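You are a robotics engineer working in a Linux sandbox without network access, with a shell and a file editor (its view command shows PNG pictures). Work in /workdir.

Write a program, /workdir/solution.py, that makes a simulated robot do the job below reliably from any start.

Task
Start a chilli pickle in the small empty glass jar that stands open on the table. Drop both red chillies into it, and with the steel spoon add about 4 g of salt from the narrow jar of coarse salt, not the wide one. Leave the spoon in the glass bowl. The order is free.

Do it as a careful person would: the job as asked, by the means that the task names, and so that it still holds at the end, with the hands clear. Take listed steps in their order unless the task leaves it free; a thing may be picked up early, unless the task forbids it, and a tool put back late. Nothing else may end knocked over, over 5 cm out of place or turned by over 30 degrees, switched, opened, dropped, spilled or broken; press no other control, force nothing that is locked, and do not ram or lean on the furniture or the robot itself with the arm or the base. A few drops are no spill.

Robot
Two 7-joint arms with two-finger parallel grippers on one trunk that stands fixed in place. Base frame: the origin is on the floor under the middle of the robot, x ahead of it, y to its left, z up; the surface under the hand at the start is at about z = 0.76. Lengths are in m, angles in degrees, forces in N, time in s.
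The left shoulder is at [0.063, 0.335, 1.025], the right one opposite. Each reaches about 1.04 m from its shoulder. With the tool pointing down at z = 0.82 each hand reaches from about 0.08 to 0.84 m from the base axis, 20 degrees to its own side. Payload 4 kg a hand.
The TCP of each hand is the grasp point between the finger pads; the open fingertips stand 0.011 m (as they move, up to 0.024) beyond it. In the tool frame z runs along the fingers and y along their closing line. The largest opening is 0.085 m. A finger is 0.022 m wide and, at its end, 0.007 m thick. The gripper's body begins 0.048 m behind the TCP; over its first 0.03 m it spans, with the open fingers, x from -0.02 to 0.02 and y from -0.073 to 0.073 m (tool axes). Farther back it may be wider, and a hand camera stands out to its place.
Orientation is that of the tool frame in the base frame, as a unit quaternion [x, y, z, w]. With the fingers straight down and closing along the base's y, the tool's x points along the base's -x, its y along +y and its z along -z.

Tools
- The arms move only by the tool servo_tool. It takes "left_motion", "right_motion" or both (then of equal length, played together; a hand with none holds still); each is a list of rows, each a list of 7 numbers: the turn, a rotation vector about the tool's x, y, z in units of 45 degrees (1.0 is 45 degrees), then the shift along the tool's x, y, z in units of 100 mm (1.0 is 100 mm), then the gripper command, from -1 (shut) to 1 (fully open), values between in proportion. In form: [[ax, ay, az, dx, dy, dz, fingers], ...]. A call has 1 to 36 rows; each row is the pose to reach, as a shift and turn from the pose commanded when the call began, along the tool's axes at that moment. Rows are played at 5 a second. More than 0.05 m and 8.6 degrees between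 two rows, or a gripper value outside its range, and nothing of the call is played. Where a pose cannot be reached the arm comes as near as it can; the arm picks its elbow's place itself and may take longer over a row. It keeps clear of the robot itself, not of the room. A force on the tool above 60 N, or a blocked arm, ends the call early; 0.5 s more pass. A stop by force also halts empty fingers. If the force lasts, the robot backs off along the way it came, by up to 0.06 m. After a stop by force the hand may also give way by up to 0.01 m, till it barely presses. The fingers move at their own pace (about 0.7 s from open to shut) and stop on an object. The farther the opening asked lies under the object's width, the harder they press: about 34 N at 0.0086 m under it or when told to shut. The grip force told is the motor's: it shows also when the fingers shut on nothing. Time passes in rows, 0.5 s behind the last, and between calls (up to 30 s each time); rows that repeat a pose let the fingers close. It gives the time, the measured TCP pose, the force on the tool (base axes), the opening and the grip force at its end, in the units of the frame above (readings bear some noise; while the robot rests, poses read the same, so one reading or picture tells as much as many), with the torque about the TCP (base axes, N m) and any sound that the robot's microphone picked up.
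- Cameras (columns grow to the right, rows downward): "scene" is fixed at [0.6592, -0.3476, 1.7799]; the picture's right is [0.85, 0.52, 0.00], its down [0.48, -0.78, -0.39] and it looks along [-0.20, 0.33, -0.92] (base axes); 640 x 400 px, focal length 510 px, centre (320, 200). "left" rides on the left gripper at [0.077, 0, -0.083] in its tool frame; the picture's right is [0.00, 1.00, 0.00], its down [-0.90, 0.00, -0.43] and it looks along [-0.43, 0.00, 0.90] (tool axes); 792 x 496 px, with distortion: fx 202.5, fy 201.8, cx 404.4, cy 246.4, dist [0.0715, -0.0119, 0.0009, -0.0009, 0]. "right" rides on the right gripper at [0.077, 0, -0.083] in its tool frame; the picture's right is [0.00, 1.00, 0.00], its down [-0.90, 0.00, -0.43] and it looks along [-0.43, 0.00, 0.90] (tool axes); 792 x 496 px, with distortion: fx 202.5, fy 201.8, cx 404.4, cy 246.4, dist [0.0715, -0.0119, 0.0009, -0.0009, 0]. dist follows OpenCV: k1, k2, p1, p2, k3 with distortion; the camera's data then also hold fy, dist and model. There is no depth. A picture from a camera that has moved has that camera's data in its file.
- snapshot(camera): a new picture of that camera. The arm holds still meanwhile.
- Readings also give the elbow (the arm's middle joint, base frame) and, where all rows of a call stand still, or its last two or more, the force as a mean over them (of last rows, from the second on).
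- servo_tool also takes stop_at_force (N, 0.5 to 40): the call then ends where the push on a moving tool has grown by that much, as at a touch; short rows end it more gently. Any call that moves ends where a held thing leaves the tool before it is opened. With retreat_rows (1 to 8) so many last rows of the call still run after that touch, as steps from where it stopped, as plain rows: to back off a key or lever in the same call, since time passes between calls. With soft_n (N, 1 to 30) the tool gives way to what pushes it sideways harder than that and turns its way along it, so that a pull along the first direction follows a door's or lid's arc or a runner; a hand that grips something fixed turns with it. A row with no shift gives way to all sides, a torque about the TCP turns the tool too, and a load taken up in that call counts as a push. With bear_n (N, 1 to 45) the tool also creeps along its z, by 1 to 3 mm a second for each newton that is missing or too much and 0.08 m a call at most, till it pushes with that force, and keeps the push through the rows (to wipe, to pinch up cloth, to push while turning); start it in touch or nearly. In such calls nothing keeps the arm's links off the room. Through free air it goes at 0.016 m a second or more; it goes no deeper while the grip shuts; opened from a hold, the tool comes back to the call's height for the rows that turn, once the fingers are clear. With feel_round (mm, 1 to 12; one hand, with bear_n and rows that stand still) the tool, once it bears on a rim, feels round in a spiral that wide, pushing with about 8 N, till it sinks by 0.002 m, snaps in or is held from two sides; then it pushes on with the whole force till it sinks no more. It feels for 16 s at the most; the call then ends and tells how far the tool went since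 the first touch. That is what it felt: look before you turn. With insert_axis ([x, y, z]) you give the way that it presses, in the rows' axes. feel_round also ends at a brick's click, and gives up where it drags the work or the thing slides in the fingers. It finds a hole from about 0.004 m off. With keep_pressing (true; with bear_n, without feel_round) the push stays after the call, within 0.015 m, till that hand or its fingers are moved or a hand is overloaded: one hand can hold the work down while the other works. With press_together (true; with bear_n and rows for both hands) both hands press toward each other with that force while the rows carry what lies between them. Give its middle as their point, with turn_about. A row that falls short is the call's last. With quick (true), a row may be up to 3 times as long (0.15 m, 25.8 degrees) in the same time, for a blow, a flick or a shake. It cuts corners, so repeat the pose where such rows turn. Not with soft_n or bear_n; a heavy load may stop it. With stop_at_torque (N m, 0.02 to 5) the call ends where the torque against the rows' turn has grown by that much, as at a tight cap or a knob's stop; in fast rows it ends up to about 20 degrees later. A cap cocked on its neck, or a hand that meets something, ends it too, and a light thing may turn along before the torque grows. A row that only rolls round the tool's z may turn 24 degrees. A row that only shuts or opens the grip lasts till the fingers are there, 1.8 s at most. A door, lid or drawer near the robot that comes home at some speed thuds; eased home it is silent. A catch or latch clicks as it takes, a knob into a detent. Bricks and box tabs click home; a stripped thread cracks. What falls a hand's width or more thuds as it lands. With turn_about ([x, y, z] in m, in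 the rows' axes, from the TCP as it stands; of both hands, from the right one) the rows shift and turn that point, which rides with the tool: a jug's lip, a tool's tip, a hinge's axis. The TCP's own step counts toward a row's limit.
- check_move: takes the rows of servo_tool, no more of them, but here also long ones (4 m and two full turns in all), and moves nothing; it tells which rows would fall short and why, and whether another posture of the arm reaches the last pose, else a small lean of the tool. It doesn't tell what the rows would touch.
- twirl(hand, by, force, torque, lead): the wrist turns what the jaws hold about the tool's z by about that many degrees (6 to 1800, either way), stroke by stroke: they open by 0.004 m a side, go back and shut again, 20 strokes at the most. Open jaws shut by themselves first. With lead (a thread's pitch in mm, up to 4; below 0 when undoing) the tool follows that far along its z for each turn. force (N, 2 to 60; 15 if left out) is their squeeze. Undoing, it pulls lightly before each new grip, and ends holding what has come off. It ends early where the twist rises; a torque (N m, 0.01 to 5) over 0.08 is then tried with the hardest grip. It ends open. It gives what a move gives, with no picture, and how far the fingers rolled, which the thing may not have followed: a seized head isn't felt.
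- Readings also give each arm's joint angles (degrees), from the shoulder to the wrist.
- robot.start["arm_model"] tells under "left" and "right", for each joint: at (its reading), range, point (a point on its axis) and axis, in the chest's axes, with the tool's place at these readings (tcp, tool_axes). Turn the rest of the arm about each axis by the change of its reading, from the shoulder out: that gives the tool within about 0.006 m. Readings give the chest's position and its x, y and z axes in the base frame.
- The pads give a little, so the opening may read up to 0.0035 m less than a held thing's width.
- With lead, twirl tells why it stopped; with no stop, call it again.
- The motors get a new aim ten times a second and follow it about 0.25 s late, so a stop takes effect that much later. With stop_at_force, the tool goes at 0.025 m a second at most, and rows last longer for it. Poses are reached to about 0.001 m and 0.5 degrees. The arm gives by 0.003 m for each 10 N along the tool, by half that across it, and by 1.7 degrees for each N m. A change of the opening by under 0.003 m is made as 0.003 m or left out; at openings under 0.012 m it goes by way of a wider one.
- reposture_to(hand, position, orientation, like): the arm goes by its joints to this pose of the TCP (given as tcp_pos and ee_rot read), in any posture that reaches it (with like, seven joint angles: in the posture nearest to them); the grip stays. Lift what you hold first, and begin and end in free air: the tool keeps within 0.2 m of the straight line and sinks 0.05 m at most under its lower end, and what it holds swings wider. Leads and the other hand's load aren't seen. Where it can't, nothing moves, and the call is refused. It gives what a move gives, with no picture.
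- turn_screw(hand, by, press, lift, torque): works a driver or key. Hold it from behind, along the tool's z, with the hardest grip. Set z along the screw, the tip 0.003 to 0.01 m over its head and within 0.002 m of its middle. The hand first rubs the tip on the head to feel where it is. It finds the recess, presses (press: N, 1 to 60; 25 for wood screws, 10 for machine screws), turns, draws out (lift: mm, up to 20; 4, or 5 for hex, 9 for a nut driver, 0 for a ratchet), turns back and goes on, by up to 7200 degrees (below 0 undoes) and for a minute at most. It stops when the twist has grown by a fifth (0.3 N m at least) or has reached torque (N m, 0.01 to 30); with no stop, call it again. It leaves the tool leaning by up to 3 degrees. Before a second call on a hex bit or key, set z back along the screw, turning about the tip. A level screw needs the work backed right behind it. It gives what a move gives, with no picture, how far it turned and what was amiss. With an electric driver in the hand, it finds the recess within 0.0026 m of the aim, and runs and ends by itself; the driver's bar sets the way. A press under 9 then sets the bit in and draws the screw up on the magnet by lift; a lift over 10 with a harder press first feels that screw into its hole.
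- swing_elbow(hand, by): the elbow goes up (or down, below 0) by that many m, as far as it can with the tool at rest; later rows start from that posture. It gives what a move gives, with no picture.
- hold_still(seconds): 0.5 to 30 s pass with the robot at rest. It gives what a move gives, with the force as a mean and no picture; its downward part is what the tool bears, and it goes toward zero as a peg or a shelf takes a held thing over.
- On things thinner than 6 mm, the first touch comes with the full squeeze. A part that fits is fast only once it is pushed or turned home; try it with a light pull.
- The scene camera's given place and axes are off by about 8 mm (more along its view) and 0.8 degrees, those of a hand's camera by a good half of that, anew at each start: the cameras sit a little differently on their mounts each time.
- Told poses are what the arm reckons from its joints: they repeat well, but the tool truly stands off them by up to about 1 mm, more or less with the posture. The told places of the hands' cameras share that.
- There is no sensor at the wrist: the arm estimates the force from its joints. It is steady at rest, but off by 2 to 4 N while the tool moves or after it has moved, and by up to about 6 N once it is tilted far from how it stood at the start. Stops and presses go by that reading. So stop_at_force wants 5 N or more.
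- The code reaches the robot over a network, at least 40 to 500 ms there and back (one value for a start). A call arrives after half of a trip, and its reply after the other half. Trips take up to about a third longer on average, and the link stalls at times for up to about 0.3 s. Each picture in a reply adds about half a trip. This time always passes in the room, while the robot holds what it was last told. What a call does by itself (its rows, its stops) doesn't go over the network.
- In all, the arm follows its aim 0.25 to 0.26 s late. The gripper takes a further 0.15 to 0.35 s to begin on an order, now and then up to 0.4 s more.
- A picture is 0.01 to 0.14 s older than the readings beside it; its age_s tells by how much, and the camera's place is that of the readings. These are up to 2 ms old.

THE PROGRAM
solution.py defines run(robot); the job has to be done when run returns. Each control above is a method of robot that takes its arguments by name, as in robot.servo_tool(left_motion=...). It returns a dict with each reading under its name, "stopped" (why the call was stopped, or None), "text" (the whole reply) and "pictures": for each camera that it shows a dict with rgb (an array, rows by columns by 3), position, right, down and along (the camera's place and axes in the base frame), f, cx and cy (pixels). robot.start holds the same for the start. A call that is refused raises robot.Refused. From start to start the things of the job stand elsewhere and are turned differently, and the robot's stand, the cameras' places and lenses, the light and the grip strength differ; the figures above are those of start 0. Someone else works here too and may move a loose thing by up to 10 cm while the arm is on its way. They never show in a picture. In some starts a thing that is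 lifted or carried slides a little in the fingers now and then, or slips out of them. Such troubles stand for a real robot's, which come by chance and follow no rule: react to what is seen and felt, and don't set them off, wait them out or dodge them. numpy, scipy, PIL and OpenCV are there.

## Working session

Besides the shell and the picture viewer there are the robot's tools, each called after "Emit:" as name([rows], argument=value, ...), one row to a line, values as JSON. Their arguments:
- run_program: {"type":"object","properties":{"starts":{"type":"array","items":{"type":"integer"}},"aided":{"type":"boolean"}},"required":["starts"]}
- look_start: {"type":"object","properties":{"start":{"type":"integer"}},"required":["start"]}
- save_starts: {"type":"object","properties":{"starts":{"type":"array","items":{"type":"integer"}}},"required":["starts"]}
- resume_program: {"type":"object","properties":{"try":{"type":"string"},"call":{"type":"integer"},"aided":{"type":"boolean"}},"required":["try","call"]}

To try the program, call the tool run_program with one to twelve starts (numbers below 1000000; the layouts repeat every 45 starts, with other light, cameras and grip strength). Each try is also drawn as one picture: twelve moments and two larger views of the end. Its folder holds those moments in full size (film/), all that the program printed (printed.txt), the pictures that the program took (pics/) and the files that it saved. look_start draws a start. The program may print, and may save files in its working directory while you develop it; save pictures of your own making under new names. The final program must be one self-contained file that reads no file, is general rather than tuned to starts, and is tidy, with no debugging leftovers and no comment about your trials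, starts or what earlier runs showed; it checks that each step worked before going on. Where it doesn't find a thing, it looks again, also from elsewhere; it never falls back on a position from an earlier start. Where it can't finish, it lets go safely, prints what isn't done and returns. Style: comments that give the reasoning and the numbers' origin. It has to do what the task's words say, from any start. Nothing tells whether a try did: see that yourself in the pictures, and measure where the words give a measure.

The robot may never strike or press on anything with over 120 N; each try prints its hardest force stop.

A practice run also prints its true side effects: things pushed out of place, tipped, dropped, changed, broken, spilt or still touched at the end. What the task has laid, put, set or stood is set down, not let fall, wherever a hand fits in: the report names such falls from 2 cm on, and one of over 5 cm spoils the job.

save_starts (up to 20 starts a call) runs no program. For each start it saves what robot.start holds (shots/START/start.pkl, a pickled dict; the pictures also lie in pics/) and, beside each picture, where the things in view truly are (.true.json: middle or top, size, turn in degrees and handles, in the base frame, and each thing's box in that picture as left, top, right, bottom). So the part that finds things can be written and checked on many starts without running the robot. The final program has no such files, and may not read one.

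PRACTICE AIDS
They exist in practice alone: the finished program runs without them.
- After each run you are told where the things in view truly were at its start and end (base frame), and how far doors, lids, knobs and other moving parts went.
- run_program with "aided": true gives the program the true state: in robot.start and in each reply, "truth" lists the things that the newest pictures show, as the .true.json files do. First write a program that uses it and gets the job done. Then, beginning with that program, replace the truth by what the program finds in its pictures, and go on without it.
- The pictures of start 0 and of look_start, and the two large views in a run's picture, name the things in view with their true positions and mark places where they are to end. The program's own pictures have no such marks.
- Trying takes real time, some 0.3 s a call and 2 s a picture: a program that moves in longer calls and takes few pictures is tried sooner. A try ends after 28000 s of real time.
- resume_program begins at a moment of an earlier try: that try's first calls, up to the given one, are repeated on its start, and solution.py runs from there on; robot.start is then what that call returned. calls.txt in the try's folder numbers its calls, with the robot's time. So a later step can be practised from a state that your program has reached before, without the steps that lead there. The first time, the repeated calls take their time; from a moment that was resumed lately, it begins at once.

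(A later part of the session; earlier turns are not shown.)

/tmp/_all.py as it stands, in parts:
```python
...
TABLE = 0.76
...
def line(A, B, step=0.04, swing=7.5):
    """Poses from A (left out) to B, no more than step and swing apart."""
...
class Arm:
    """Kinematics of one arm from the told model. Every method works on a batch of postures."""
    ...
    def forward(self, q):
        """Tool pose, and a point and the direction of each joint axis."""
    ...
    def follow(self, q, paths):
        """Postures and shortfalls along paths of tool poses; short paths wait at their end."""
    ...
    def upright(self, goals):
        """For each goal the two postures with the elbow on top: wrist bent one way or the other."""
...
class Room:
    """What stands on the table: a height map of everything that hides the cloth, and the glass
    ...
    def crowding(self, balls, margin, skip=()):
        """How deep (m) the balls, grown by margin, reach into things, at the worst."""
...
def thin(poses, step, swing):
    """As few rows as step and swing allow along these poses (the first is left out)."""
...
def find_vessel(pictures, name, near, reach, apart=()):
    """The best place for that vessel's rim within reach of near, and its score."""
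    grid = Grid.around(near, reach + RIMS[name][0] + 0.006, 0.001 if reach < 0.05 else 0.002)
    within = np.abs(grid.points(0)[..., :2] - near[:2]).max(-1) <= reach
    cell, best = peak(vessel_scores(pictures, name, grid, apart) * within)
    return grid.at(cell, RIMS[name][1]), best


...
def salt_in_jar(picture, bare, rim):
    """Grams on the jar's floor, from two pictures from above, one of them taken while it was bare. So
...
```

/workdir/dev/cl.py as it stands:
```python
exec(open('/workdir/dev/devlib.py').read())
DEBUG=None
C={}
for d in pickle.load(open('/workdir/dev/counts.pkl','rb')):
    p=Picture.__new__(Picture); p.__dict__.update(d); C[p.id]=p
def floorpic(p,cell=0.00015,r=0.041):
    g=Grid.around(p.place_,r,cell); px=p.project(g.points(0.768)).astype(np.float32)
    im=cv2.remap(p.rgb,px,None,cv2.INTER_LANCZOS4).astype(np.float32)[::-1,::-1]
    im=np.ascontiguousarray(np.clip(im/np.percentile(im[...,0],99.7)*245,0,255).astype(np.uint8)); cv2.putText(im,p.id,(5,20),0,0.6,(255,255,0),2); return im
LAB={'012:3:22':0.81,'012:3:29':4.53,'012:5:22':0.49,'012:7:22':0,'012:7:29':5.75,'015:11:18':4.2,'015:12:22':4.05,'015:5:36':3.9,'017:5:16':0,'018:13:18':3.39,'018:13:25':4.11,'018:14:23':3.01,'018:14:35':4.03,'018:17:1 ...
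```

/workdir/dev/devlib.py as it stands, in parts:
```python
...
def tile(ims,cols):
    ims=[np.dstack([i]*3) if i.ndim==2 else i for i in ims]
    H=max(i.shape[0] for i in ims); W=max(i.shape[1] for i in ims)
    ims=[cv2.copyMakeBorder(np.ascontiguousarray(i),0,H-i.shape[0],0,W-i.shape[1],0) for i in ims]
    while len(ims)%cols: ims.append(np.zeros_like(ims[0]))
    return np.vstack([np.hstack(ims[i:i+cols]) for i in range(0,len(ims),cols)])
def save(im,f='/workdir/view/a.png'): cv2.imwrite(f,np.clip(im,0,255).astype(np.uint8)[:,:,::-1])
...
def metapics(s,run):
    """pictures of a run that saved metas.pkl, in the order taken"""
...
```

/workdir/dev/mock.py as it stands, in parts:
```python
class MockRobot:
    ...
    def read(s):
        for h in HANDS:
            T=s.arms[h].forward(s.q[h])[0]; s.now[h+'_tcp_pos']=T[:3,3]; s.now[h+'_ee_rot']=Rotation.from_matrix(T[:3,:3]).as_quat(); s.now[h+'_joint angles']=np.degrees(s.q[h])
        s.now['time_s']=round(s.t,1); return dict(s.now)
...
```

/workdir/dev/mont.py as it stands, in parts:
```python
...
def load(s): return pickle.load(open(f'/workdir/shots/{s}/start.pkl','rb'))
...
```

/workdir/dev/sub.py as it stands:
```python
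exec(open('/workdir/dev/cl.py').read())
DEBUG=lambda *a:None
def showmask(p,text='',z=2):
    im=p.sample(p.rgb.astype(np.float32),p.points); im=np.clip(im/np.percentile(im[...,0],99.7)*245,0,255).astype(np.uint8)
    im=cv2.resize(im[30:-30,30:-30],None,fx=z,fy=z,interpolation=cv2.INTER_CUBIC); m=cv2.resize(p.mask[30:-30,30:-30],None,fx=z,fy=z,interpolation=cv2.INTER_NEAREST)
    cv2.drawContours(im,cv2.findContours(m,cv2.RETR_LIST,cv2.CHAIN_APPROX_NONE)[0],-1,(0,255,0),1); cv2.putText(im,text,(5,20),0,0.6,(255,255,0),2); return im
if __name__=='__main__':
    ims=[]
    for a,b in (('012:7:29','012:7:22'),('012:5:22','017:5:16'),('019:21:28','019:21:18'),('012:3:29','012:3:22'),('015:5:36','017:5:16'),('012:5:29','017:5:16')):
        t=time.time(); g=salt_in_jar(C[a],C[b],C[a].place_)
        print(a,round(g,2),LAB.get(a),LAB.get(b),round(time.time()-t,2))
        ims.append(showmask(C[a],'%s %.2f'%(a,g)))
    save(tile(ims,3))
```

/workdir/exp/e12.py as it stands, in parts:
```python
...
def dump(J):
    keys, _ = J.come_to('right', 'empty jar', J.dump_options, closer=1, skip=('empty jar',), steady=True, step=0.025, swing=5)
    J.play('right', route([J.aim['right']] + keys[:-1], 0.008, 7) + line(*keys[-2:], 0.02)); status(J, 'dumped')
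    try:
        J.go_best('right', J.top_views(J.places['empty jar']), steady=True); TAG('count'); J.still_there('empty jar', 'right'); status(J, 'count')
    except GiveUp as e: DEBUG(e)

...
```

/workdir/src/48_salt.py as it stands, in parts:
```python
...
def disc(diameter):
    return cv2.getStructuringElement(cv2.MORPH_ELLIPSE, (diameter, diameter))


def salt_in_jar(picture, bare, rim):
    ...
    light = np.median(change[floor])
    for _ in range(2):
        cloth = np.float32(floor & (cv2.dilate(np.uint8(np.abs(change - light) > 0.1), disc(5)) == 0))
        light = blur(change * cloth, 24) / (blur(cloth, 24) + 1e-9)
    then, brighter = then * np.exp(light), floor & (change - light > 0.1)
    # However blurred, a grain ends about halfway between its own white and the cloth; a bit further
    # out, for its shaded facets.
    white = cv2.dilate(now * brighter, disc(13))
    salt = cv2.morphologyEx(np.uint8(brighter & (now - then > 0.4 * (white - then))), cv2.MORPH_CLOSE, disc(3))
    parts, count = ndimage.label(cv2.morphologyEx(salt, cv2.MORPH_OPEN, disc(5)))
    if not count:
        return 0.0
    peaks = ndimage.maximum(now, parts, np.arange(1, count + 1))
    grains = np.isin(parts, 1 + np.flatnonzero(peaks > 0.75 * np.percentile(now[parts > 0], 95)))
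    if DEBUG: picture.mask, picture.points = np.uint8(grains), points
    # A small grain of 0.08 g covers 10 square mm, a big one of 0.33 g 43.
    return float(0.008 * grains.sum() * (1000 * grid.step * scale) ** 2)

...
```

```bash
cd /workdir; for s in 26 27 23 24; do echo "=== $s"; grep -E "STEP|SALT|counted|LOAD|scooped|shed|MISHAP|LATE|BARRED|FORCED|trail|set down|grasp|again|wider" runs/020_start$s/log.txt | cut -c1-200; done
```

```text
=== 26
STEP look over the table 16.4
   grasp left spoon 0.0128 24.1 [-1.9, -1.6, 0.5] 36.6
   grasp right spoon 0.0015 18.2 [0.3, 1.6, 4.1] 62.5
   grasp left salt jar 0.0757 24.3 [0.2, -4.0, 0.5] 86.0
   LOAD False 0.0 107.8
   LOAD True 3.51 113.5
   scooped 0.072 heap 0.065
   counted 3.12 trust 0.85
   SALT load 3.51 spooned 3.51 total 3.18 132.4
   LOAD False 0.0 140.2
   LOAD True 1.44 145.5
   scooped 0.0665 heap 0.0636
   LOAD False 0.0 151.0
   shed 49.78858589298206
   LOAD True 1.16 156.5
   scooped 0.0651 heap 0.0627
   LOAD False 0.0 161.9
   shed 49.78858589298206
   LOAD True 0.26 167.5
   scooped 0.0642 heap 0.0637
   LOAD True 1.25 172.9
   scooped 0.0649 heap 0.0627
   LOAD False 0.0 178.4
   shed 49.78858589298206
   LOAD True 0.58 184.0
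   scooped 0.0641 heap 0.063
   counted 3.67 trust 0.85
   SALT load 0.58 spooned 4.09 total 3.68 202.2
STEP add the salt 202.2
   LATE left 0.0037 0.4 220.8
   set down True None [-0.05527211  0.03196563  0.00166759] [-1.3, -1.9, 4.3]
   LATE left 0.003 0.4 229.5
STEP put the salt jar back 232.3
STEP leave the spoon in the glass bowl 251.9
   grasp right chilli 0.0104 25.1 [-0.9, -0.2, 3.8] 264.0
   grasp right chilli 0.0092 24.0 [-1.8, 1.7, 3.1] 294.8
STEP drop both red chillies in 311.5
FORCED empty jar [ 0.6066 -0.0859  0.878 ]
FORCED salt jar [0.9453 0.0382 0.8842]
   trail salt jar [14. 14.  1.  2.  1.] 0.0285 [[0.972, 0.035, 0.821]]
   grasp left salt jar 0.0065 24.5 [-1.0, -3.1, 0.1] 324.1
   trail empty jar [14. 14.  1.  1.  1.  0.  1.  2.  1.  1.  2.  1.  0.] 0.0287 [[0.636, -0.088, 0.819]]
   grasp right empty jar 0.0056 23.6 [0.0, 3.0, 2.1] 340.8
STEP leave the jars where they stood 347.5
STEP clear the hands 347.5
=== 27
STEP look over the table 15.0
   grasp left spoon 0.0127 25.9 [-1.1, 1.2, 1.1] 34.0
   grasp right spoon 0.0016 19.3 [-1.0, -0.1, -0.5] 58.1
   grasp left salt jar 0.0751 26.4 [-1.5, 0.2, 4.2] 83.0
   LOAD False 0.01 104.0
   LOAD True 2.98 109.3
   scooped 0.072 heap 0.0661
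   counted 2.89 trust 0.85
   SALT load 2.98 spooned 2.98 total 2.90 125.6
   LOAD False 0.01 132.2
   LOAD True 1.67 137.6
   scooped 0.0681 heap 0.0647
   LOAD False 0.08 142.7
   shed 48.84906863773427
   LOAD True 1.78 148.0
   scooped 0.0666 heap 0.0631
   LOAD False 0.23 153.1
   shed 48.84906863773427
   LOAD True 1.96 158.4
   scooped 0.0649 heap 0.0612
   LOAD False 0.35 163.3
   shed 48.84906863773427
   LOAD True 0.3 168.6
   scooped 0.0628 heap 0.0636
   LOAD True 0.34 174.1
   scooped 0.0653 heap 0.0659
   counted 3.52 trust 0.85
   SALT load 0.34 spooned 3.32 total 3.48 188.8
   LATE left 0.006 0.6 210.8
   set down True None [-0.05640689  0.02677789  0.0039333 ] [-1.7, 0.9, 6.4]
   LATE left 0.0066 0.6 218.5
   grasp right spoon 0.0016 19.5 [-2.2, 0.0, 0.1] 256.4
   grasp left salt jar 0.0751 26.1 [-4.1, 1.6, 2.8] 281.3
   LOAD False 0.04 296.9
   LOAD True 2.39 303.0
   scooped 0.0667 heap 0.062
   LOAD False 0.74 307.9
   shed 50.82762497975431
   LOAD False 0.23 313.6
   shed 53.82762497975431
   counted 3.58 trust 0.85
   SALT load 0.23 spooned 3.55 total 3.60 330.3
STEP add the salt 330.3
   LATE left 0.0055 0.4 347.2
   set down True None [-0.05769557  0.02789224  0.00345975] [-1.9, -0.3, 5.1]
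   LATE left 0.0056 0.8 354.5
   LATE left 0.0047 0.7 355.6
STEP put the salt jar back 357.9
STEP leave the spoon in the glass bowl 377.7
   grasp right chilli 0.0104 25.7 [-1.1, 0.3, 2.4] 390.7
   grasp right chilli 0.0092 25.7 [0.2, -2.1, 2.7] 412.6
STEP drop both red chillies in 426.1
FORCED empty jar [ 0.6238 -0.0831  0.878 ]
FORCED salt jar [0.9615 0.1058 0.8861]
   trail salt jar [14. 14.  1.  2.  0.] 0.0293 [[0.99, 0.105, 0.821]]
   grasp left salt jar 0.0072 25.8 [-2.5, 1.0, 3.2] 435.5
   trail empty jar [14. 14.  1.  3.  1.  1.  3.  2.  1.  0.  0.  1.  1.  1.  0.  0.] 0.0282 [[0.653, -0.081, 0.819]]
   grasp right empty jar 0.0052 24.3 [-0.9, 1.7, 0.2] 449.0
STEP leave the jars where they stood 454.4
STEP clear the hands 454.4
=== 23
STEP look over the table 18.4
   grasp left spoon 0.0133 22.1 [-0.7, -2.7, 0.4] 40.2
   grasp right spoon 0.0015 15.1 [-2.9, 0.3, -0.8] 68.3
   wider [0.9558 0.3058 0.8835] 0.17
      pic 11 left 99.0  ['view', 'find_again', 'come_to']
      pic 12 left 101.5  ['view', 'find_again', 'come_to']
   again salt jar [0.6843 0.0289 0.    ] 0.0 [[0.965, 0.308, 0.821]]
      pic 13 left 104.7  ['view', 'find_again', 'come_to']
   again salt jar [0.9633 0.3079 0.    ] 0.43 [[0.965, 0.308, 0.821]]
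   wider [0.9696 0.3125 0.8835] 0.22
   wider [0.9605 0.3073 0.8835] 0.23
   grasp left salt jar 0.0756 21.7 [-1.4, -1.9, 0.0] 115.4
   LOAD False 0.0 141.8
   LOAD True 2.11 147.9
   scooped 0.072 heap 0.0678
   LOAD True 3.01 154.0
   scooped 0.0722 heap 0.0683
   counted 4.03 trust 0.76
   SALT load 3.01 spooned 3.01 total 3.78 174.4
STEP add the salt 174.4
   LATE left 0.0038 0.4 195.7
   set down True None [-0.01019279 -0.00307691  0.00164717] [-3.6, -1.0, 2.8]
   LATE left 0.0038 0.4 203.6
STEP put the salt jar back 207.0
STEP leave the spoon in the glass bowl 230.6
   grasp right chilli 0.0091 22.1 [-0.3, 0.1, 0.9] 245.3
   wider [ 0.8099 -0.0658  0.878 ] 0.16
      pic 37 right 252.8  ['view', 'find_again', 'come_to']
      pic 38 right 255.3  ['view', 'find_again', 'come_to']
   again empty jar [ 0.5211 -0.308   0.    ] 0.0 [[0.756, 0.055, 0.819]]
      pic 39 right 258.6  ['view', 'find_again', 'come_to']
   again empty jar [0.7541 0.047  0.    ] 0.17 [[0.749, 0.049, 0.82]]
      pic 40 right 262.8  ['view', 'find_again', 'come_to']
   again empty jar [0.7541 0.047  0.    ] 0.17 [[0.743, 0.056, 0.82]]
      pic 41 right 266.3  ['view', 'find_again', 'come_to']
   again empty jar [ 0.6681 -0.119   0.    ] 0.31 [[0.732, 0.04, 0.82]]
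   wider [ 0.6583 -0.1112  0.878 ] 0.18
      pic 43 right 272.5  ['view', 'find_again', 'come_to']
      pic 44 right 276.1  ['view', 'find_again', 'come_to']
   again empty jar [ 0.3877 -0.398   0.    ] 0.0 [[0.727, 0.016, 0.82]]
      pic 45 right 281.0  ['view', 'find_again', 'come_to']
   again empty jar [ 0.5627 -0.083   0.    ] 0.13 [[0.719, 0.021, 0.82]]
      pic 46 right 283.7  ['view', 'find_again', 'come_to']
   again empty jar [ 0.6327 -0.171   0.    ] 0.13 [[0.709, 0.022, 0.82]]
      pic 47 right 286.4  ['view', 'find_again', 'come_to']
   again empty jar [0.7289 0.0205 0.    ] 0.32 [[0.713, 0.023, 0.819]]
   wider [0.7052 0.0247 0.878 ] 0.67
      pic 52 right 290.0  ['view', 'find_again', 'come_to']
      pic 53 right 296.3  ['view', 'find_again', 'come_to']
   again empty jar [ 0.4242 -0.2502  0.    ] 0.0 [[0.7, 0.048, 0.82]]
      pic 54 right 300.1  ['view', 'find_again', 'come_to']
   again empty jar [0.7032 0.0461 0.    ] 0.49 [[0.707, 0.042, 0.82]]
   wider [0.712  0.0317 0.878 ] 0.69
      pic 59 right 302.4  ['view', 'find_again', 'come_to']
      pic 60 right 307.6  ['view', 'find_again', 'come_to']
   again empty jar [ 0.4368 -0.2315  0.    ] 0.0 [[0.715, 0.044, 0.82]]
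      pic 61 right 311.3  ['view', 'find_again', 'come_to']
   again empty jar [ 0.7158 -0.0505  0.    ] 0.12 [[0.706, 0.035, 0.82]]
      pic 62 right 314.2  ['view', 'find_again', 'come_to']
   again empty jar [0.7138 0.0455 0.    ] 0.62 [[0.711, 0.044, 0.82]]
MISHAP the empty jar does not stay in its place 314.2 None [array([0.519, 0.33 , 1.05 ]), array([0.557, 0.008, 0.98 ])]
   grasp right chilli 0.0103 21.6 [-0.5, -0.9, 0.6] 354.7
   wider [0.697  0.0252 0.878 ] 0.66
      pic 74 right 363.5  ['view', 'find_again', 'come_to']
      pic 75 right 368.7  ['view', 'find_again', 'come_to']
   again empty jar [ 0.4164 -0.2732  0.    ] 0.0 [[0.735, 0.013, 0.82]]
      pic 76 right 372.4  ['view', 'find_again', 'come_to']
   again empty jar [0.5954 0.0678 0.    ] 0.09 [[0.745, 0.001, 0.82]]
      pic 77 right 375.3  ['view', 'find_again', 'come_to']
   again empty jar [0.7454 0.0018 0.    ] 0.43 [[0.745, 0.0, 0.82]]
      pic 82 right 378.8  ['view', 'find_again', 'come_to']
      pic 83 right 383.9  ['view', 'find_again', 'come_to']
   again empty jar [ 0.4767 -0.3018  0.    ] 0.0 [[0.738, -0.013, 0.82]]
      pic 84 right 386.6  ['view', 'find_again', 'come_to']
   again empty jar [ 0.6634 -0.1088  0.    ] 0.11 [[0.734, 0.008, 0.82]]
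      pic 85 right 389.4  ['view', 'find_again', 'come_to']
   again empty jar [0.7326 0.0052 0.    ] 0.54 [[0.726, 0.002, 0.82]]
STEP drop both red chillies in 403.2
FORCED empty jar [ 0.7656 -0.0215  0.878 ]
FORCED salt jar [0.9357 0.3091 0.8841]
   trail salt jar [14. 14.  1.  0.  1.] 0.0272 [[0.963, 0.308, 0.821]]
   grasp left salt jar 0.0053 20.8 [-0.8, -1.2, -0.4] 414.8
   trail empty jar [ 14.  14.  10. 161. 154.  21.   5.   8.   4.  19.  19.  12.   6.   4.   4.   8.   2.  11.   4.  13.   1.  17.   8.   5.   5.  51.   9.   7.   8.   7.  36.   2.   1.   1.   5.   0.]
   grasp right empty jar 0.0061 21.4 [-3.4, 0.7, -1.4] 433.3
   wider [0.7714 0.0014 0.878 ] 0.69
STEP leave the jars where they stood 440.1
STEP clear the hands 440.1
=== 24
STEP look over the table 15.4
   grasp left spoon 0.0129 39.9 [0.4, 0.9, -1.0] 34.9
   grasp right spoon 0.0018 32.3 [-1.6, -0.7, -1.8] 57.4
   grasp left salt jar 0.0738 40.0 [1.2, 1.0, -0.8] 77.6
   LOAD False 0.0 95.5
   LOAD True 3.12 100.7
   scooped 0.072 heap 0.0658
   counted 2.50 trust 0.85
   SALT load 3.12 spooned 3.12 total 2.60 116.9
   LOAD False 0.0 124.1
   LOAD True 0.93 129.1
   scooped 0.0684 heap 0.0665
   LOAD True 2.22 134.1
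   scooped 0.0681 heap 0.0646
   LOAD False 0.0 139.3
   shed 47.790363138140684
   LOAD True 1.13 144.3
   scooped 0.0672 heap 0.0649
   counted 3.59 trust 0.85
   SALT load 1.13 spooned 4.25 total 3.61 160.2
STEP add the salt 160.2
   LATE left 0.004 0.5 177.7
   set down True None [-0.00024255  0.00114074  0.00196963] [0.7, 2.6, 2.4]
   LATE left 0.0033 0.6 183.4
STEP put the salt jar back 185.9
STEP leave the spoon in the glass bowl 204.0
   grasp right chilli 0.0101 39.6 [-0.6, -0.7, 0.1] 215.0
   grasp right chilli 0.0091 39.8 [-0.5, -0.6, -1.3] 240.1
   wider [ 0.6878 -0.2647  0.878 ] 0.28
      pic 43 right 246.7  ['view', 'find_again', 'come_to']
      pic 44 right 248.0  ['view', 'find_again', 'come_to']
   again empty jar [ 0.3901 -0.5798  0.    ] 0.0 [[0.667, -0.3, 0.819]]
      pic 45 right 251.1  ['view', 'find_again', 'come_to']
   again empty jar [ 0.6671 -0.3008  0.    ] 0.53 [[0.667, -0.3, 0.819]]
STEP drop both red chillies in 262.0
FORCED empty jar [ 0.6421 -0.3003  0.878 ]
FORCED salt jar [0.8594 0.1033 0.8845]
   trail salt jar [14. 14.  1.  1.  1.] 0.0279 [[0.887, 0.103, 0.821]]
   grasp left salt jar 0.0056 38.5 [1.3, 0.6, 0.4] 271.2
   trail empty jar [14. 14.  0.  0.  0.  1.  1.  0.  0.  2.  1.  1.  1.  0.] 0.0265 [[0.667, -0.3, 0.819]]
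   grasp right empty jar 0.0056 38.2 [-2.1, -2.8, 1.6] 286.4
STEP leave the jars where they stood 292.0
STEP clear the hands 292.0
```

```bash
cd /workdir && cat > dev/cnt.py <<'EOF'
# cnt.py COLS run:start ... : count pictures with the program's mask (left: plain, right: outlined)
exec(open('/workdir/dev/sub.py').read().split("if __name__")[0])
cols=int(sys.argv[1]); ims=[]; Z=float(os.environ.get('Z',2))
for a in sys.argv[2:]:
    run,s,*only=a.split(':'); P=[p for p in metapics(int(s),run) if p.tag=='count']
    bare=None
    for p in P:
        place,score=find_vessel([p],'empty jar',p.m['places']['empty jar'],0.04)
        if np.linalg.norm((p.eye-place)[:2])>0.022 or score<0.35: continue
        if bare is None: bare,stood=p,place; continue
        if only and (str(p.k) not in only) and not (only==['last'] and p is P[-1]): continue
        g=salt_in_jar(p,bare,place); t='%s:%s:%d %.2f moved %.0f'%(run,s,p.k,g,1000*np.linalg.norm(place-stood)); print(t)
        if os.environ.get('PLAIN'): p.mask=p.mask*0
        ims.append(showmask(p,t,Z))
save(tile(ims,cols))
EOF
python3 dev/cnt.py 3 020:26 020:27 020:23 020:24
```

```text
020:26:20 3.12 moved 0
020:26:34 3.67 moved 0
020:27:20 2.89 moved 0
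020:27:34 3.52 moved 0
020:27:56 3.58 moved 0
020:23:28 4.03 moved 10
020:24:20 2.50 moved 0
020:24:30 3.59 moved 0
```

View /workdir/view/a.png

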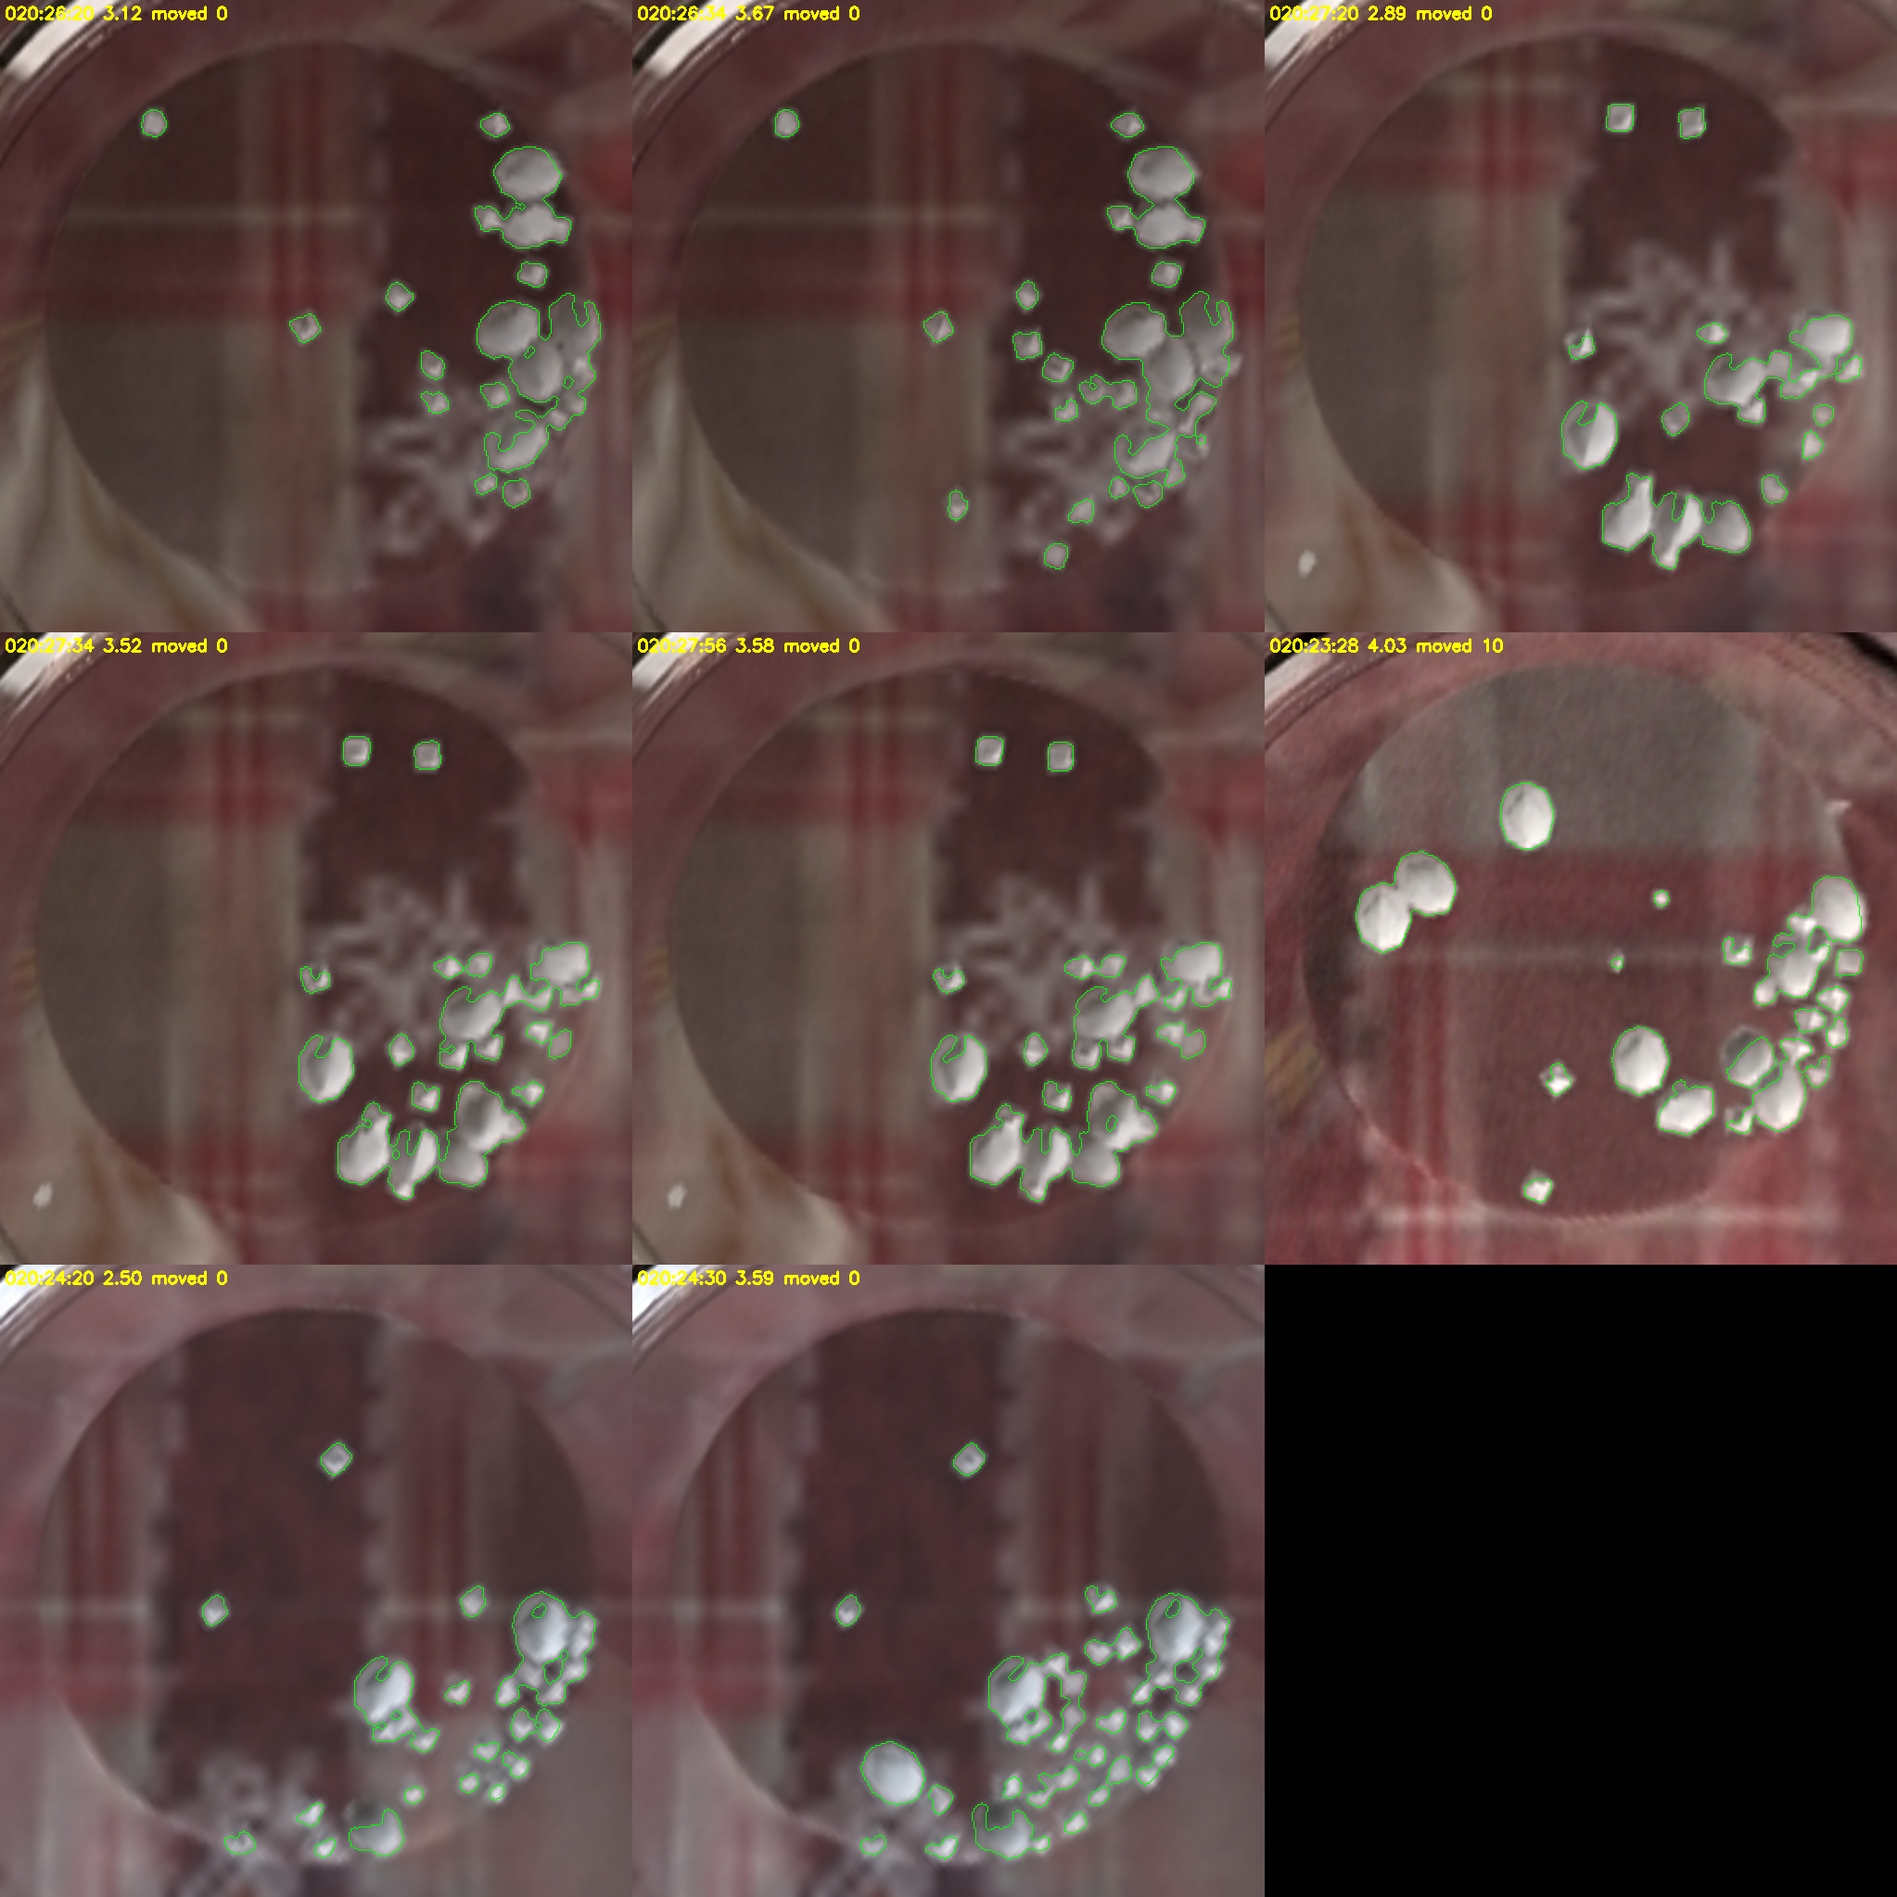

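```bash
cd /workdir
cat > /tmp/cal.py <<'EOF'
exec(open('/workdir/dev/sub.py').read().split("if __name__")[0])
H={('26',20):3.34,('26',34):3.98,('27',20):3.18,('27',34):3.91,('23',28):4.49,('24',20):2.99,('24',30):4.52}
pairs=[]
for s in ('26','27','23','24'):
    P=[p for p in metapics(int(s),'020') if p.tag=='count']
    for p in P[1:]:
        if (s,p.k) in H: pairs.append((p,P[0],find_vessel([p],'empty jar',p.m['places']['empty jar'],0.04)[0],H[s,p.k]))
pairs+=[(C[a],C[b],C[a].place_,g) for a,b,g in (('012:7:29','012:7:22',5.75),('012:5:22','017:5:16',.49),('015:5:36','017:5:16',3.9))]
pickle.dump([(a.__dict__,b.__dict__,c,d) for a,b,c,d in pairs],open('/workdir/dev/pairs.pkl','wb'))
src=open('/workdir/src/48_salt.py').read()
for name,reps in (('base',[]),('share.3',[('0.4 * (white','0.3 * (white')]),('close5',[('MORPH_CLOSE, disc(3))\n    parts','MORPH_CLOSE, disc(5))\n    parts')]),('close7',[('MORPH_CLOSE, disc(3))\n    parts','MORPH_CLOSE, disc(7))\n    parts')]),
   ('dark',[('np.uint8(brighter & (now - then > 0.4 * (white - then)))','np.uint8(brighter & (now - then > 0.4 * (white - then)) | floor & (change - light < -0.1) & (white > 0))')]),
   ('dark+5',[('MORPH_CLOSE, disc(3))\n    parts','MORPH_CLOSE, disc(5))\n    parts'),('np.uint8(brighter & (now - then > 0.4 * (white - then)))','np.uint8(brighter & (now - then > 0.4 * (white - then)) | floor & (change - light < -0.1) & (white > 0))')]),
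   ('dark+5+.06',[('> 0.1)\n    # How','> 0.06)\n    # How'),('MORPH_CLOSE, disc(3))\n    parts','MORPH_CLOSE, disc(5))\n    parts'),('np.uint8(brighter & (now - then > 0.4 * (white - then)))','np.uint8(brighter & (now - then > 0.4 * (white - then)) | floor & (change - light < -0.07) & (white > 0))')]),
   ):
    t=src
    for a,b in reps: assert a in t,a; t=t.replace(a,b)
    exec(t)
    r=np.array([salt_in_jar(a,b,c)/g for a,b,c,g in pairs]); print(name,r.round(2),r[:8].mean().round(3),(r[:8].std()/r[:8].mean()).round(3))
EOF
python3 /tmp/cal.py; grep -n "check\|wider" runs/020_start23/log.txt | head -12;  grep -n -B3 -A1 "wider" runs/020_start24/log.txt
```

```text
base [0.93 0.92 0.91 0.9  0.9  0.84 0.79 0.98 1.11 1.11] 0.897 0.06
share.3 [1.06 1.07 1.07 1.04 1.05 1.03 0.98 1.16 1.29 1.24] 1.057 0.045
close5 [0.95 0.95 0.94 0.94 0.95 0.88 0.82 1.   1.16 1.13] 0.929 0.057
close7 [1.01 1.   0.99 0.99 1.   0.92 0.86 1.04 1.18 1.14] 0.976 0.055
dark [0.93 0.92 0.91 0.9  1.18 0.84 0.79 0.99 1.11 1.39] 0.933 0.117
dark+5 [0.95 0.95 0.94 0.94 1.32 0.88 0.82 1.08 1.16 2.09] 0.985 0.145
dark+5+.06 [0.96 0.95 0.94 0.94 1.42 0.88 0.82 1.17 1.25 2.61] 1.009 0.179
16:   check glass bowl [0.6382 0.1575 0.8114] [-0.0008 -0.0006  0.    ] 0.6 dip 81 [[0.638, 0.158, 0.787]]
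21:   check glass bowl [0.6397 0.1587 0.8114] [0.0015 0.0012 0.    ] 0.69 dip 40 [[0.638, 0.158, 0.787]]
29:   check salt jar [0.9643 0.3089 0.8835] [-0.0008  0.0007  0.    ] 0.22 dip 30 [[0.965, 0.308, 0.821]]
31:   check salt jar [0.9558 0.3058 0.8835] [-0.0085 -0.0032  0.    ] 0.17 dip 27 [[0.965, 0.308, 0.821]]
32:   wider [0.9558 0.3058 0.8835] 0.17
39:   check salt jar [0.9696 0.3125 0.8835] [0.0056 0.0033 0.    ] 0.22 dip 30 [[0.965, 0.308, 0.821]]
40:   wider [0.9696 0.3125 0.8835] 0.22
42:   check salt jar [0.9701 0.3128 0.8835] [0.0005 0.0002 0.    ] 0.19 dip 29 [[0.965, 0.308, 0.821]]
44:   check salt jar [0.9605 0.3073 0.8835] [-0.0096 -0.0055  0.    ] 0.23 dip 27 [[0.965, 0.308, 0.821]]
45:   wider [0.9605 0.3073 0.8835] 0.23
47:   check salt jar [0.9637 0.3091 0.8835] [0.0031 0.0018 0.    ] 0.21 dip 30 [[0.965, 0.308, 0.821]]
76:   check empty jar [ 0.7936 -0.0219  0.878 ] [-0.0001 -0.0005  0.    ] 0.7 dip 35 [[0.792, -0.021, 0.819]]
127-   grasp right chilli 0.0091 39.8 [-0.5, -0.6, -1.3] 240.1
128-      pic 42 right 246.7  ['view', 'still_there', 'come_to']
129-   check empty jar [ 0.6686 -0.2892  0.878 ] [-0.0015  0.0106  0.    ] 0.24 dip 57 [[0.669, -0.292, 0.823]]
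130:   wider [ 0.6878 -0.2647  0.878 ] 0.28
131-      pic 43 right 246.7  ['view', 'find_again', 'come_to']
```

```bash
cd /workdir && sed -n 112,140p runs/020_start24/log.txt | cut -c1-220; awk '$1>236 && $1<253' runs/020_start24/moves.txt | cut -c1-250; cat > /tmp/v.py <<'EOF'
exec(open('/workdir/dev/devlib.py').read())
P=metapics(24,'020'); Q=metapics(23,'020')
ims=[P[41].rgb,P[42].rgb,P[43].rgb,P[44].rgb]
save(tile(ims,2))
print([(p.k,p.m['time'],p.m['chain'][:3]) for p in Q[6:22]])
EOF
python3 /tmp/v.py
```

```text
   cand [ 0.416 -0.454  0.766] len 0.076 w 0.0108 str 2.66
   pod [ 0.4184 -0.4534  0.7645] [array([ 0.4178, -0.4531,  0.7645])] (0.0, (1, 0, 0)) [[0.453, -0.027, 0.763], [0.407, -0.448, 0.764], [0.558, -0.385, 0.763], [0.559, -0.323, 0.763], [0.559, -0.253, 0.764]]
   grasp right chilli 0.0101 39.6 [-0.6, -0.7, 0.1] 215.0
      pic 38 right 221.7  ['view', 'still_there', 'come_to']
   check empty jar [ 0.6703 -0.2997  0.878 ] [0.0005 0.0009 0.    ] 0.66 dip 57 [[0.669, -0.3, 0.819]]
      pic 39 right 224.2  ['view', 'still_there', 'come_to']
   check empty jar [ 0.67  -0.3    0.878] [-0.0003 -0.0003  0.    ] 0.66 dip 63 [[0.669, -0.3, 0.819]]
      pic 40 right 229.8 dropped ['view', 'still_there', 'chilli_went_in']
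   check empty jar [ 0.6701 -0.2998  0.878 ] [0.0001 0.0002 0.    ] 0.71 dip 66 [[0.669, -0.3, 0.819]]
   cand [ 0.695 -0.4    0.766] len 0.045 w 0.0181 str 3.20
   dropped 0 355 [[0.453, -0.027, 0.763], [0.673, -0.299, 0.792], [0.559, -0.323, 0.763], [0.559, -0.253, 0.764], [0.558, -0.385, 0.763]]
   pinch plans [(np.float64(11.8), 'left'), (np.float64(11.8), 'right')]
      pic 41 right 234.7 pod ['view', 'pick_chilli', 'add_chillies']
   cand [ 0.452 -0.029  0.766] len 0.069 w 0.0107 str 3.05
   pod [ 0.4497 -0.0303  0.7645] [array([ 0.4513, -0.0285,  0.7645])] (0.0, (-1, 0, 0)) [[0.453, -0.027, 0.763], [0.673, -0.299, 0.792]]
   grasp right chilli 0.0091 39.8 [-0.5, -0.6, -1.3] 240.1
      pic 42 right 246.7  ['view', 'still_there', 'come_to']
   check empty jar [ 0.6686 -0.2892  0.878 ] [-0.0015  0.0106  0.    ] 0.24 dip 57 [[0.669, -0.292, 0.823]]
   wider [ 0.6878 -0.2647  0.878 ] 0.28
      pic 43 right 246.7  ['view', 'find_again', 'come_to']
      pic 44 right 248.0  ['view', 'find_again', 'come_to']
   again empty jar [ 0.3901 -0.5798  0.    ] 0.0 [[0.667, -0.3, 0.819]]
      pic 45 right 251.1  ['view', 'find_again', 'come_to']
   again empty jar [ 0.6671 -0.3008  0.    ] 0.53 [[0.667, -0.3, 0.819]]
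      pic 46 right 253.7  ['view', 'still_there', 'come_to']
   check empty jar [ 0.6682 -0.3005  0.878 ] [-0.0003 -0.0006  0.    ] 0.67 dip 56 [[0.667, -0.3, 0.819]]
      pic 47 right 256.4  ['view', 'still_there', 'come_to']
   check empty jar [ 0.6687 -0.3001  0.878 ] [0.0005 0.0004 0.    ] 0.64 dip 63 [[0.667, -0.3, 0.819]]
      pic 48 right 262.0 dropped ['view', 'still_there', 'chilli_went_in']
236.4 servo_tool ['pick_chilli', 'add_chillies', 'insist'] ('right', 4, [0.4512, -0.0279, 0.8063], [20, 45, -28, 94, 27, 48, 6], 0.036, [-0.4, -0.3, -1.6]) None ["right joints allow a turn about the tool's z of: [250.0, -200.0]"]
238.7 servo_tool ['pick_chilli', 'add_chillies', 'insist'] ('right', 5, [0.4516, -0.0279, 0.7844], [21, 47, -27, 95, 28, 45, 5], 0.036, [-1.3, -1.6, -0.9]) None ["right joints allow a turn about the tool's z of: [250.0, -200.0]"]
240.1 servo_tool ['fingers', 'grasp', 'pick_chilli'] ('right', 1, [0.4511, -0.0283, 0.7848], [21, 47, -27, 95, 28, 45, 5], 0.0091, [-0.5, -0.6, -1.3]) None ["right joints allow a turn about the tool's z of: [250.0, -200.0]"]
242.0 servo_tool ['pick_chilli', 'add_chillies', 'insist'] ('right', 7, [0.4511, -0.0282, 0.9151], [18, 36, -32, 87, 21, 63, 11], 0.0091, [-1.2, -0.9, -3.0]) None ["right joints allow a turn about the tool's z of: [250.0, -200.0]"]
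243.2 servo_tool ['rise', 'drop_chilli', 'add_chillies'] ('right', 2, [0.4506, -0.0278, 0.9607], [18, 33, -33, 83, 19, 69, 13], 0.0091, [-0.7, -1.2, -1.8]) None ["right joints allow a turn about the tool's z of: [250.0, -200.0]"]
246.7 servo_tool ['reach', 'go_best', 'come_to'] ('right', 13, [0.6273, -0.3812, 0.9669], [-45, 34, -26, 127, 48, -39, -7], 0.0091, [-1.2, -2.4, -0.5]) None ["right joints allow a turn about the tool's z of: [350.0, -200.0]"]
248.0 servo_tool ['find_again', 'come_to', 'drop_chilli'] ('right', 2, [0.6298, -0.4196, 0.9799], [-52, 34, -29, 122, 60, -36, -16], 0.0091, [-1.7, -3.4, 0.4]) None ["right joints allow a turn about the tool's z of: [350.0, -210.0]"]
251.1 servo_tool ['find_again', 'come_to', 'drop_chilli'] ('right', 11, [0.5492, -0.1798, 0.9797], [-4, 24, -25, 144, -6, -51, 13], 0.0091, [-1.0, -2.0, 0.3]) None ["right joints allow a turn about the tool's z of: [280.0, -190.0]"]
[(6, 34.0, ['view', 'still_there', 'spoon_still_there']), (7, 62.1, ['view', 'still_there', 'spoon_still_there']), (8, 81.4, ['look_from', 'show_spoon', 'add_salt']), (9, 94.1, ['view', 'still_there', 'come_to']), (10, 96.2, ['view', 'still_there', 'come_to']), (11, 99.0, ['view', 'find_again', 'come_to']), (12, 101.5, ['view', 'find_again', 'come_to']), (13, 104.7, ['view', 'find_again', 'come_to']), (14, 107.5, ['view', 'still_there', 'come_to']), (15, 107.5, ['view', 'still_there', 'come_to']), (16, 110.3, ['view', 'still_there', 'come_to']), (17, 110.3, ['view', 'still_there', 'come_to']), (18, 118.8, ['see_held_jar', 'jar_sits_well', 'add_salt']), (19, 125.8, ['see_held_jar', 'jar_sits_well', 'add_salt']), (20, 131.1, ['view', 'look_into_jar', 'add_salt']), (21, 131.1, ['see_held_jar', 'jar_sits_well', 'add_salt'])]
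```

View /workdir/view/a.png

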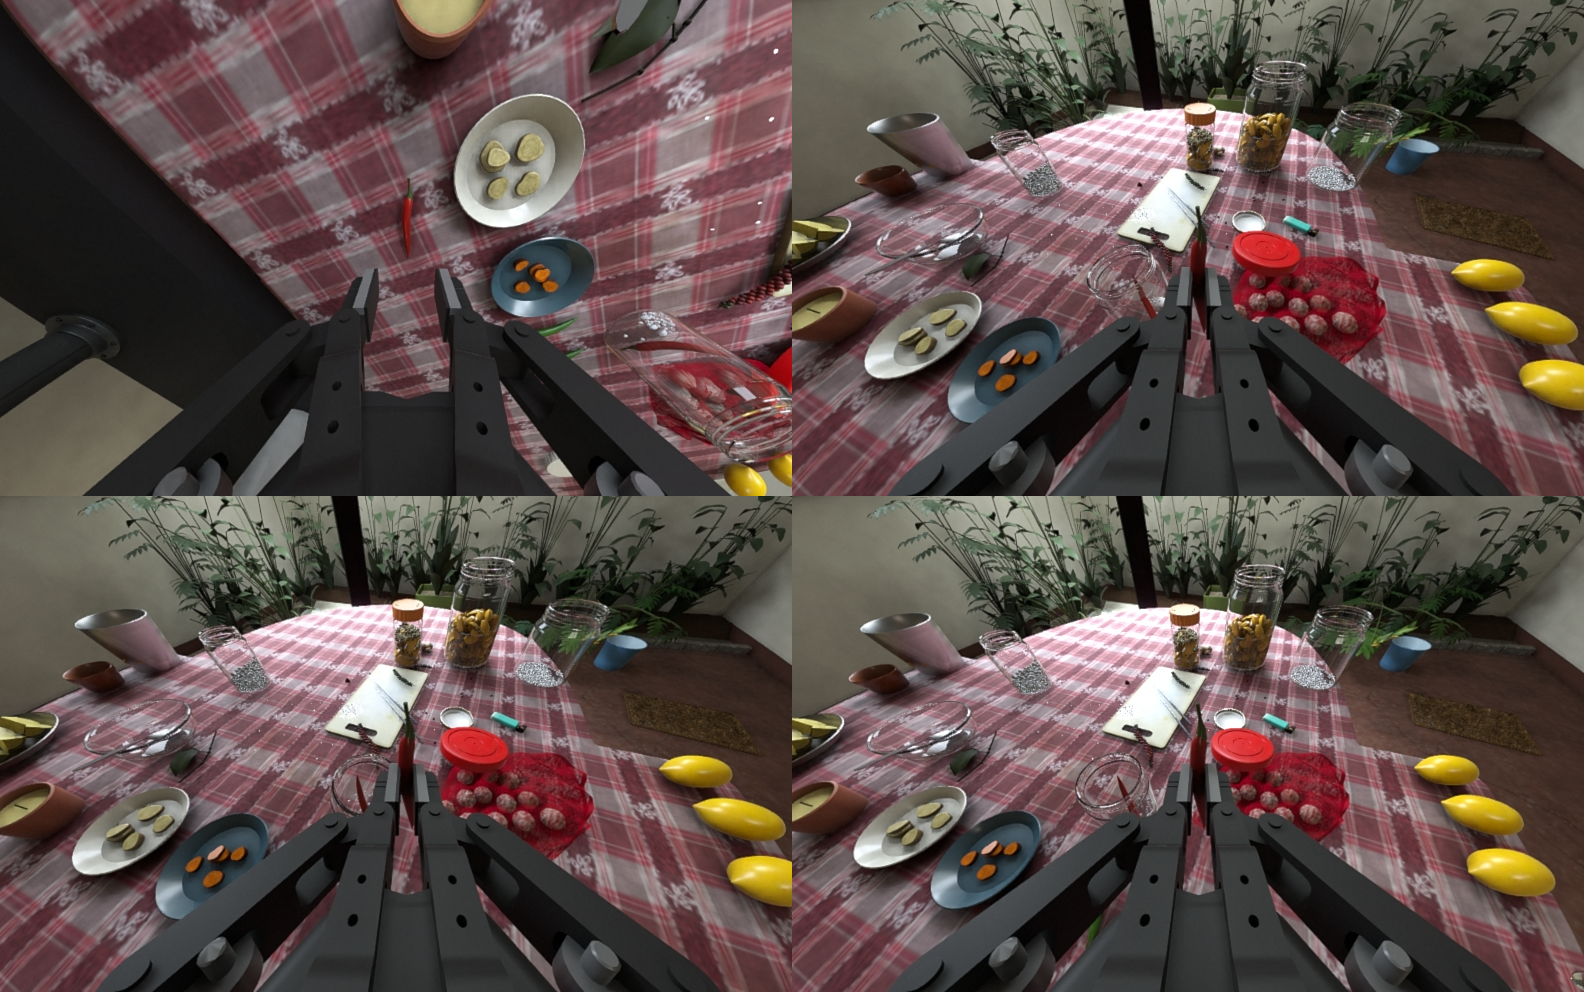

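```bash
cd /workdir && cat > /tmp/rp.py <<'EOF'
exec(open('/workdir/dev/devlib.py').read())
start=pickle.load(open('/workdir/shots/24/start.pkl','rb')); arm=Arm(start,'right')
M=pickle.load(open('/workdir/runs/020_start24/metas.pkl','rb')); m=M[42]
q0=np.radians([18,33,-33,83,19,69,13]); A=arm.forward(q0)[0]; B=m['tools']['right']
goal=[g for g in arm.upright([B]) if g[5]<0][0]
room=Room(); room.heights[:]=TABLE; room.glass['j']=(0.669,-0.3,0.04,0.879)
for name,shape in (('line',line(A,B,0.02,4)),('joint',list(arm.forward(np.linspace(q0,goal,40)[1:-1])[0])+[B])):
    way=thin([A]+shape,0.045,8); qs=arm.follow(q0[None],[way])[0][0]
    balls=arm.balls(qs,0.009,m['load']['right']); d=room.crowding(balls,0.05)-0.05
    print(name,len(way),np.degrees(qs[-1]).round(),'worst',d.max().round(3),np.unravel_index(d.argmax(),d.shape),balls.shape)
    print(np.array([T[:3,3] for T in way]).round(3))
EOF
python3 /tmp/rp.py
```

```text
line 10 [-67.  51. -65. 126.   7. -24.  47.] worst -0.048 (np.int64(8), np.int64(19)) (10, 28, 4)
[[ 0.47  -0.061  0.962]
 [ 0.487 -0.097  0.963]
 [ 0.505 -0.132  0.963]
 [ 0.522 -0.168  0.964]
 [ 0.54  -0.203  0.964]
 [ 0.557 -0.239  0.965]
 [ 0.575 -0.275  0.965]
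 [ 0.592 -0.31   0.966]
 [ 0.61  -0.346  0.966]
 [ 0.627 -0.381  0.967]]
joint 13 [-46.  34. -29. 127.  47. -38.  -6.] worst 0.015 (np.int64(8), np.int64(19)) (13, 28, 4)
[[ 0.485 -0.041  0.95 ]
 [ 0.515 -0.058  0.94 ]
 [ 0.551 -0.083  0.93 ]
 [ 0.582 -0.11   0.923]
 [ 0.61  -0.138  0.918]
 [ 0.636 -0.172  0.914]
 [ 0.656 -0.206  0.913]
 [ 0.671 -0.244  0.914]
 [ 0.677 -0.284  0.919]
 [ 0.672 -0.319  0.927]
 [ 0.659 -0.348  0.939]
 [ 0.639 -0.371  0.956]
 [ 0.627 -0.381  0.967]]
```

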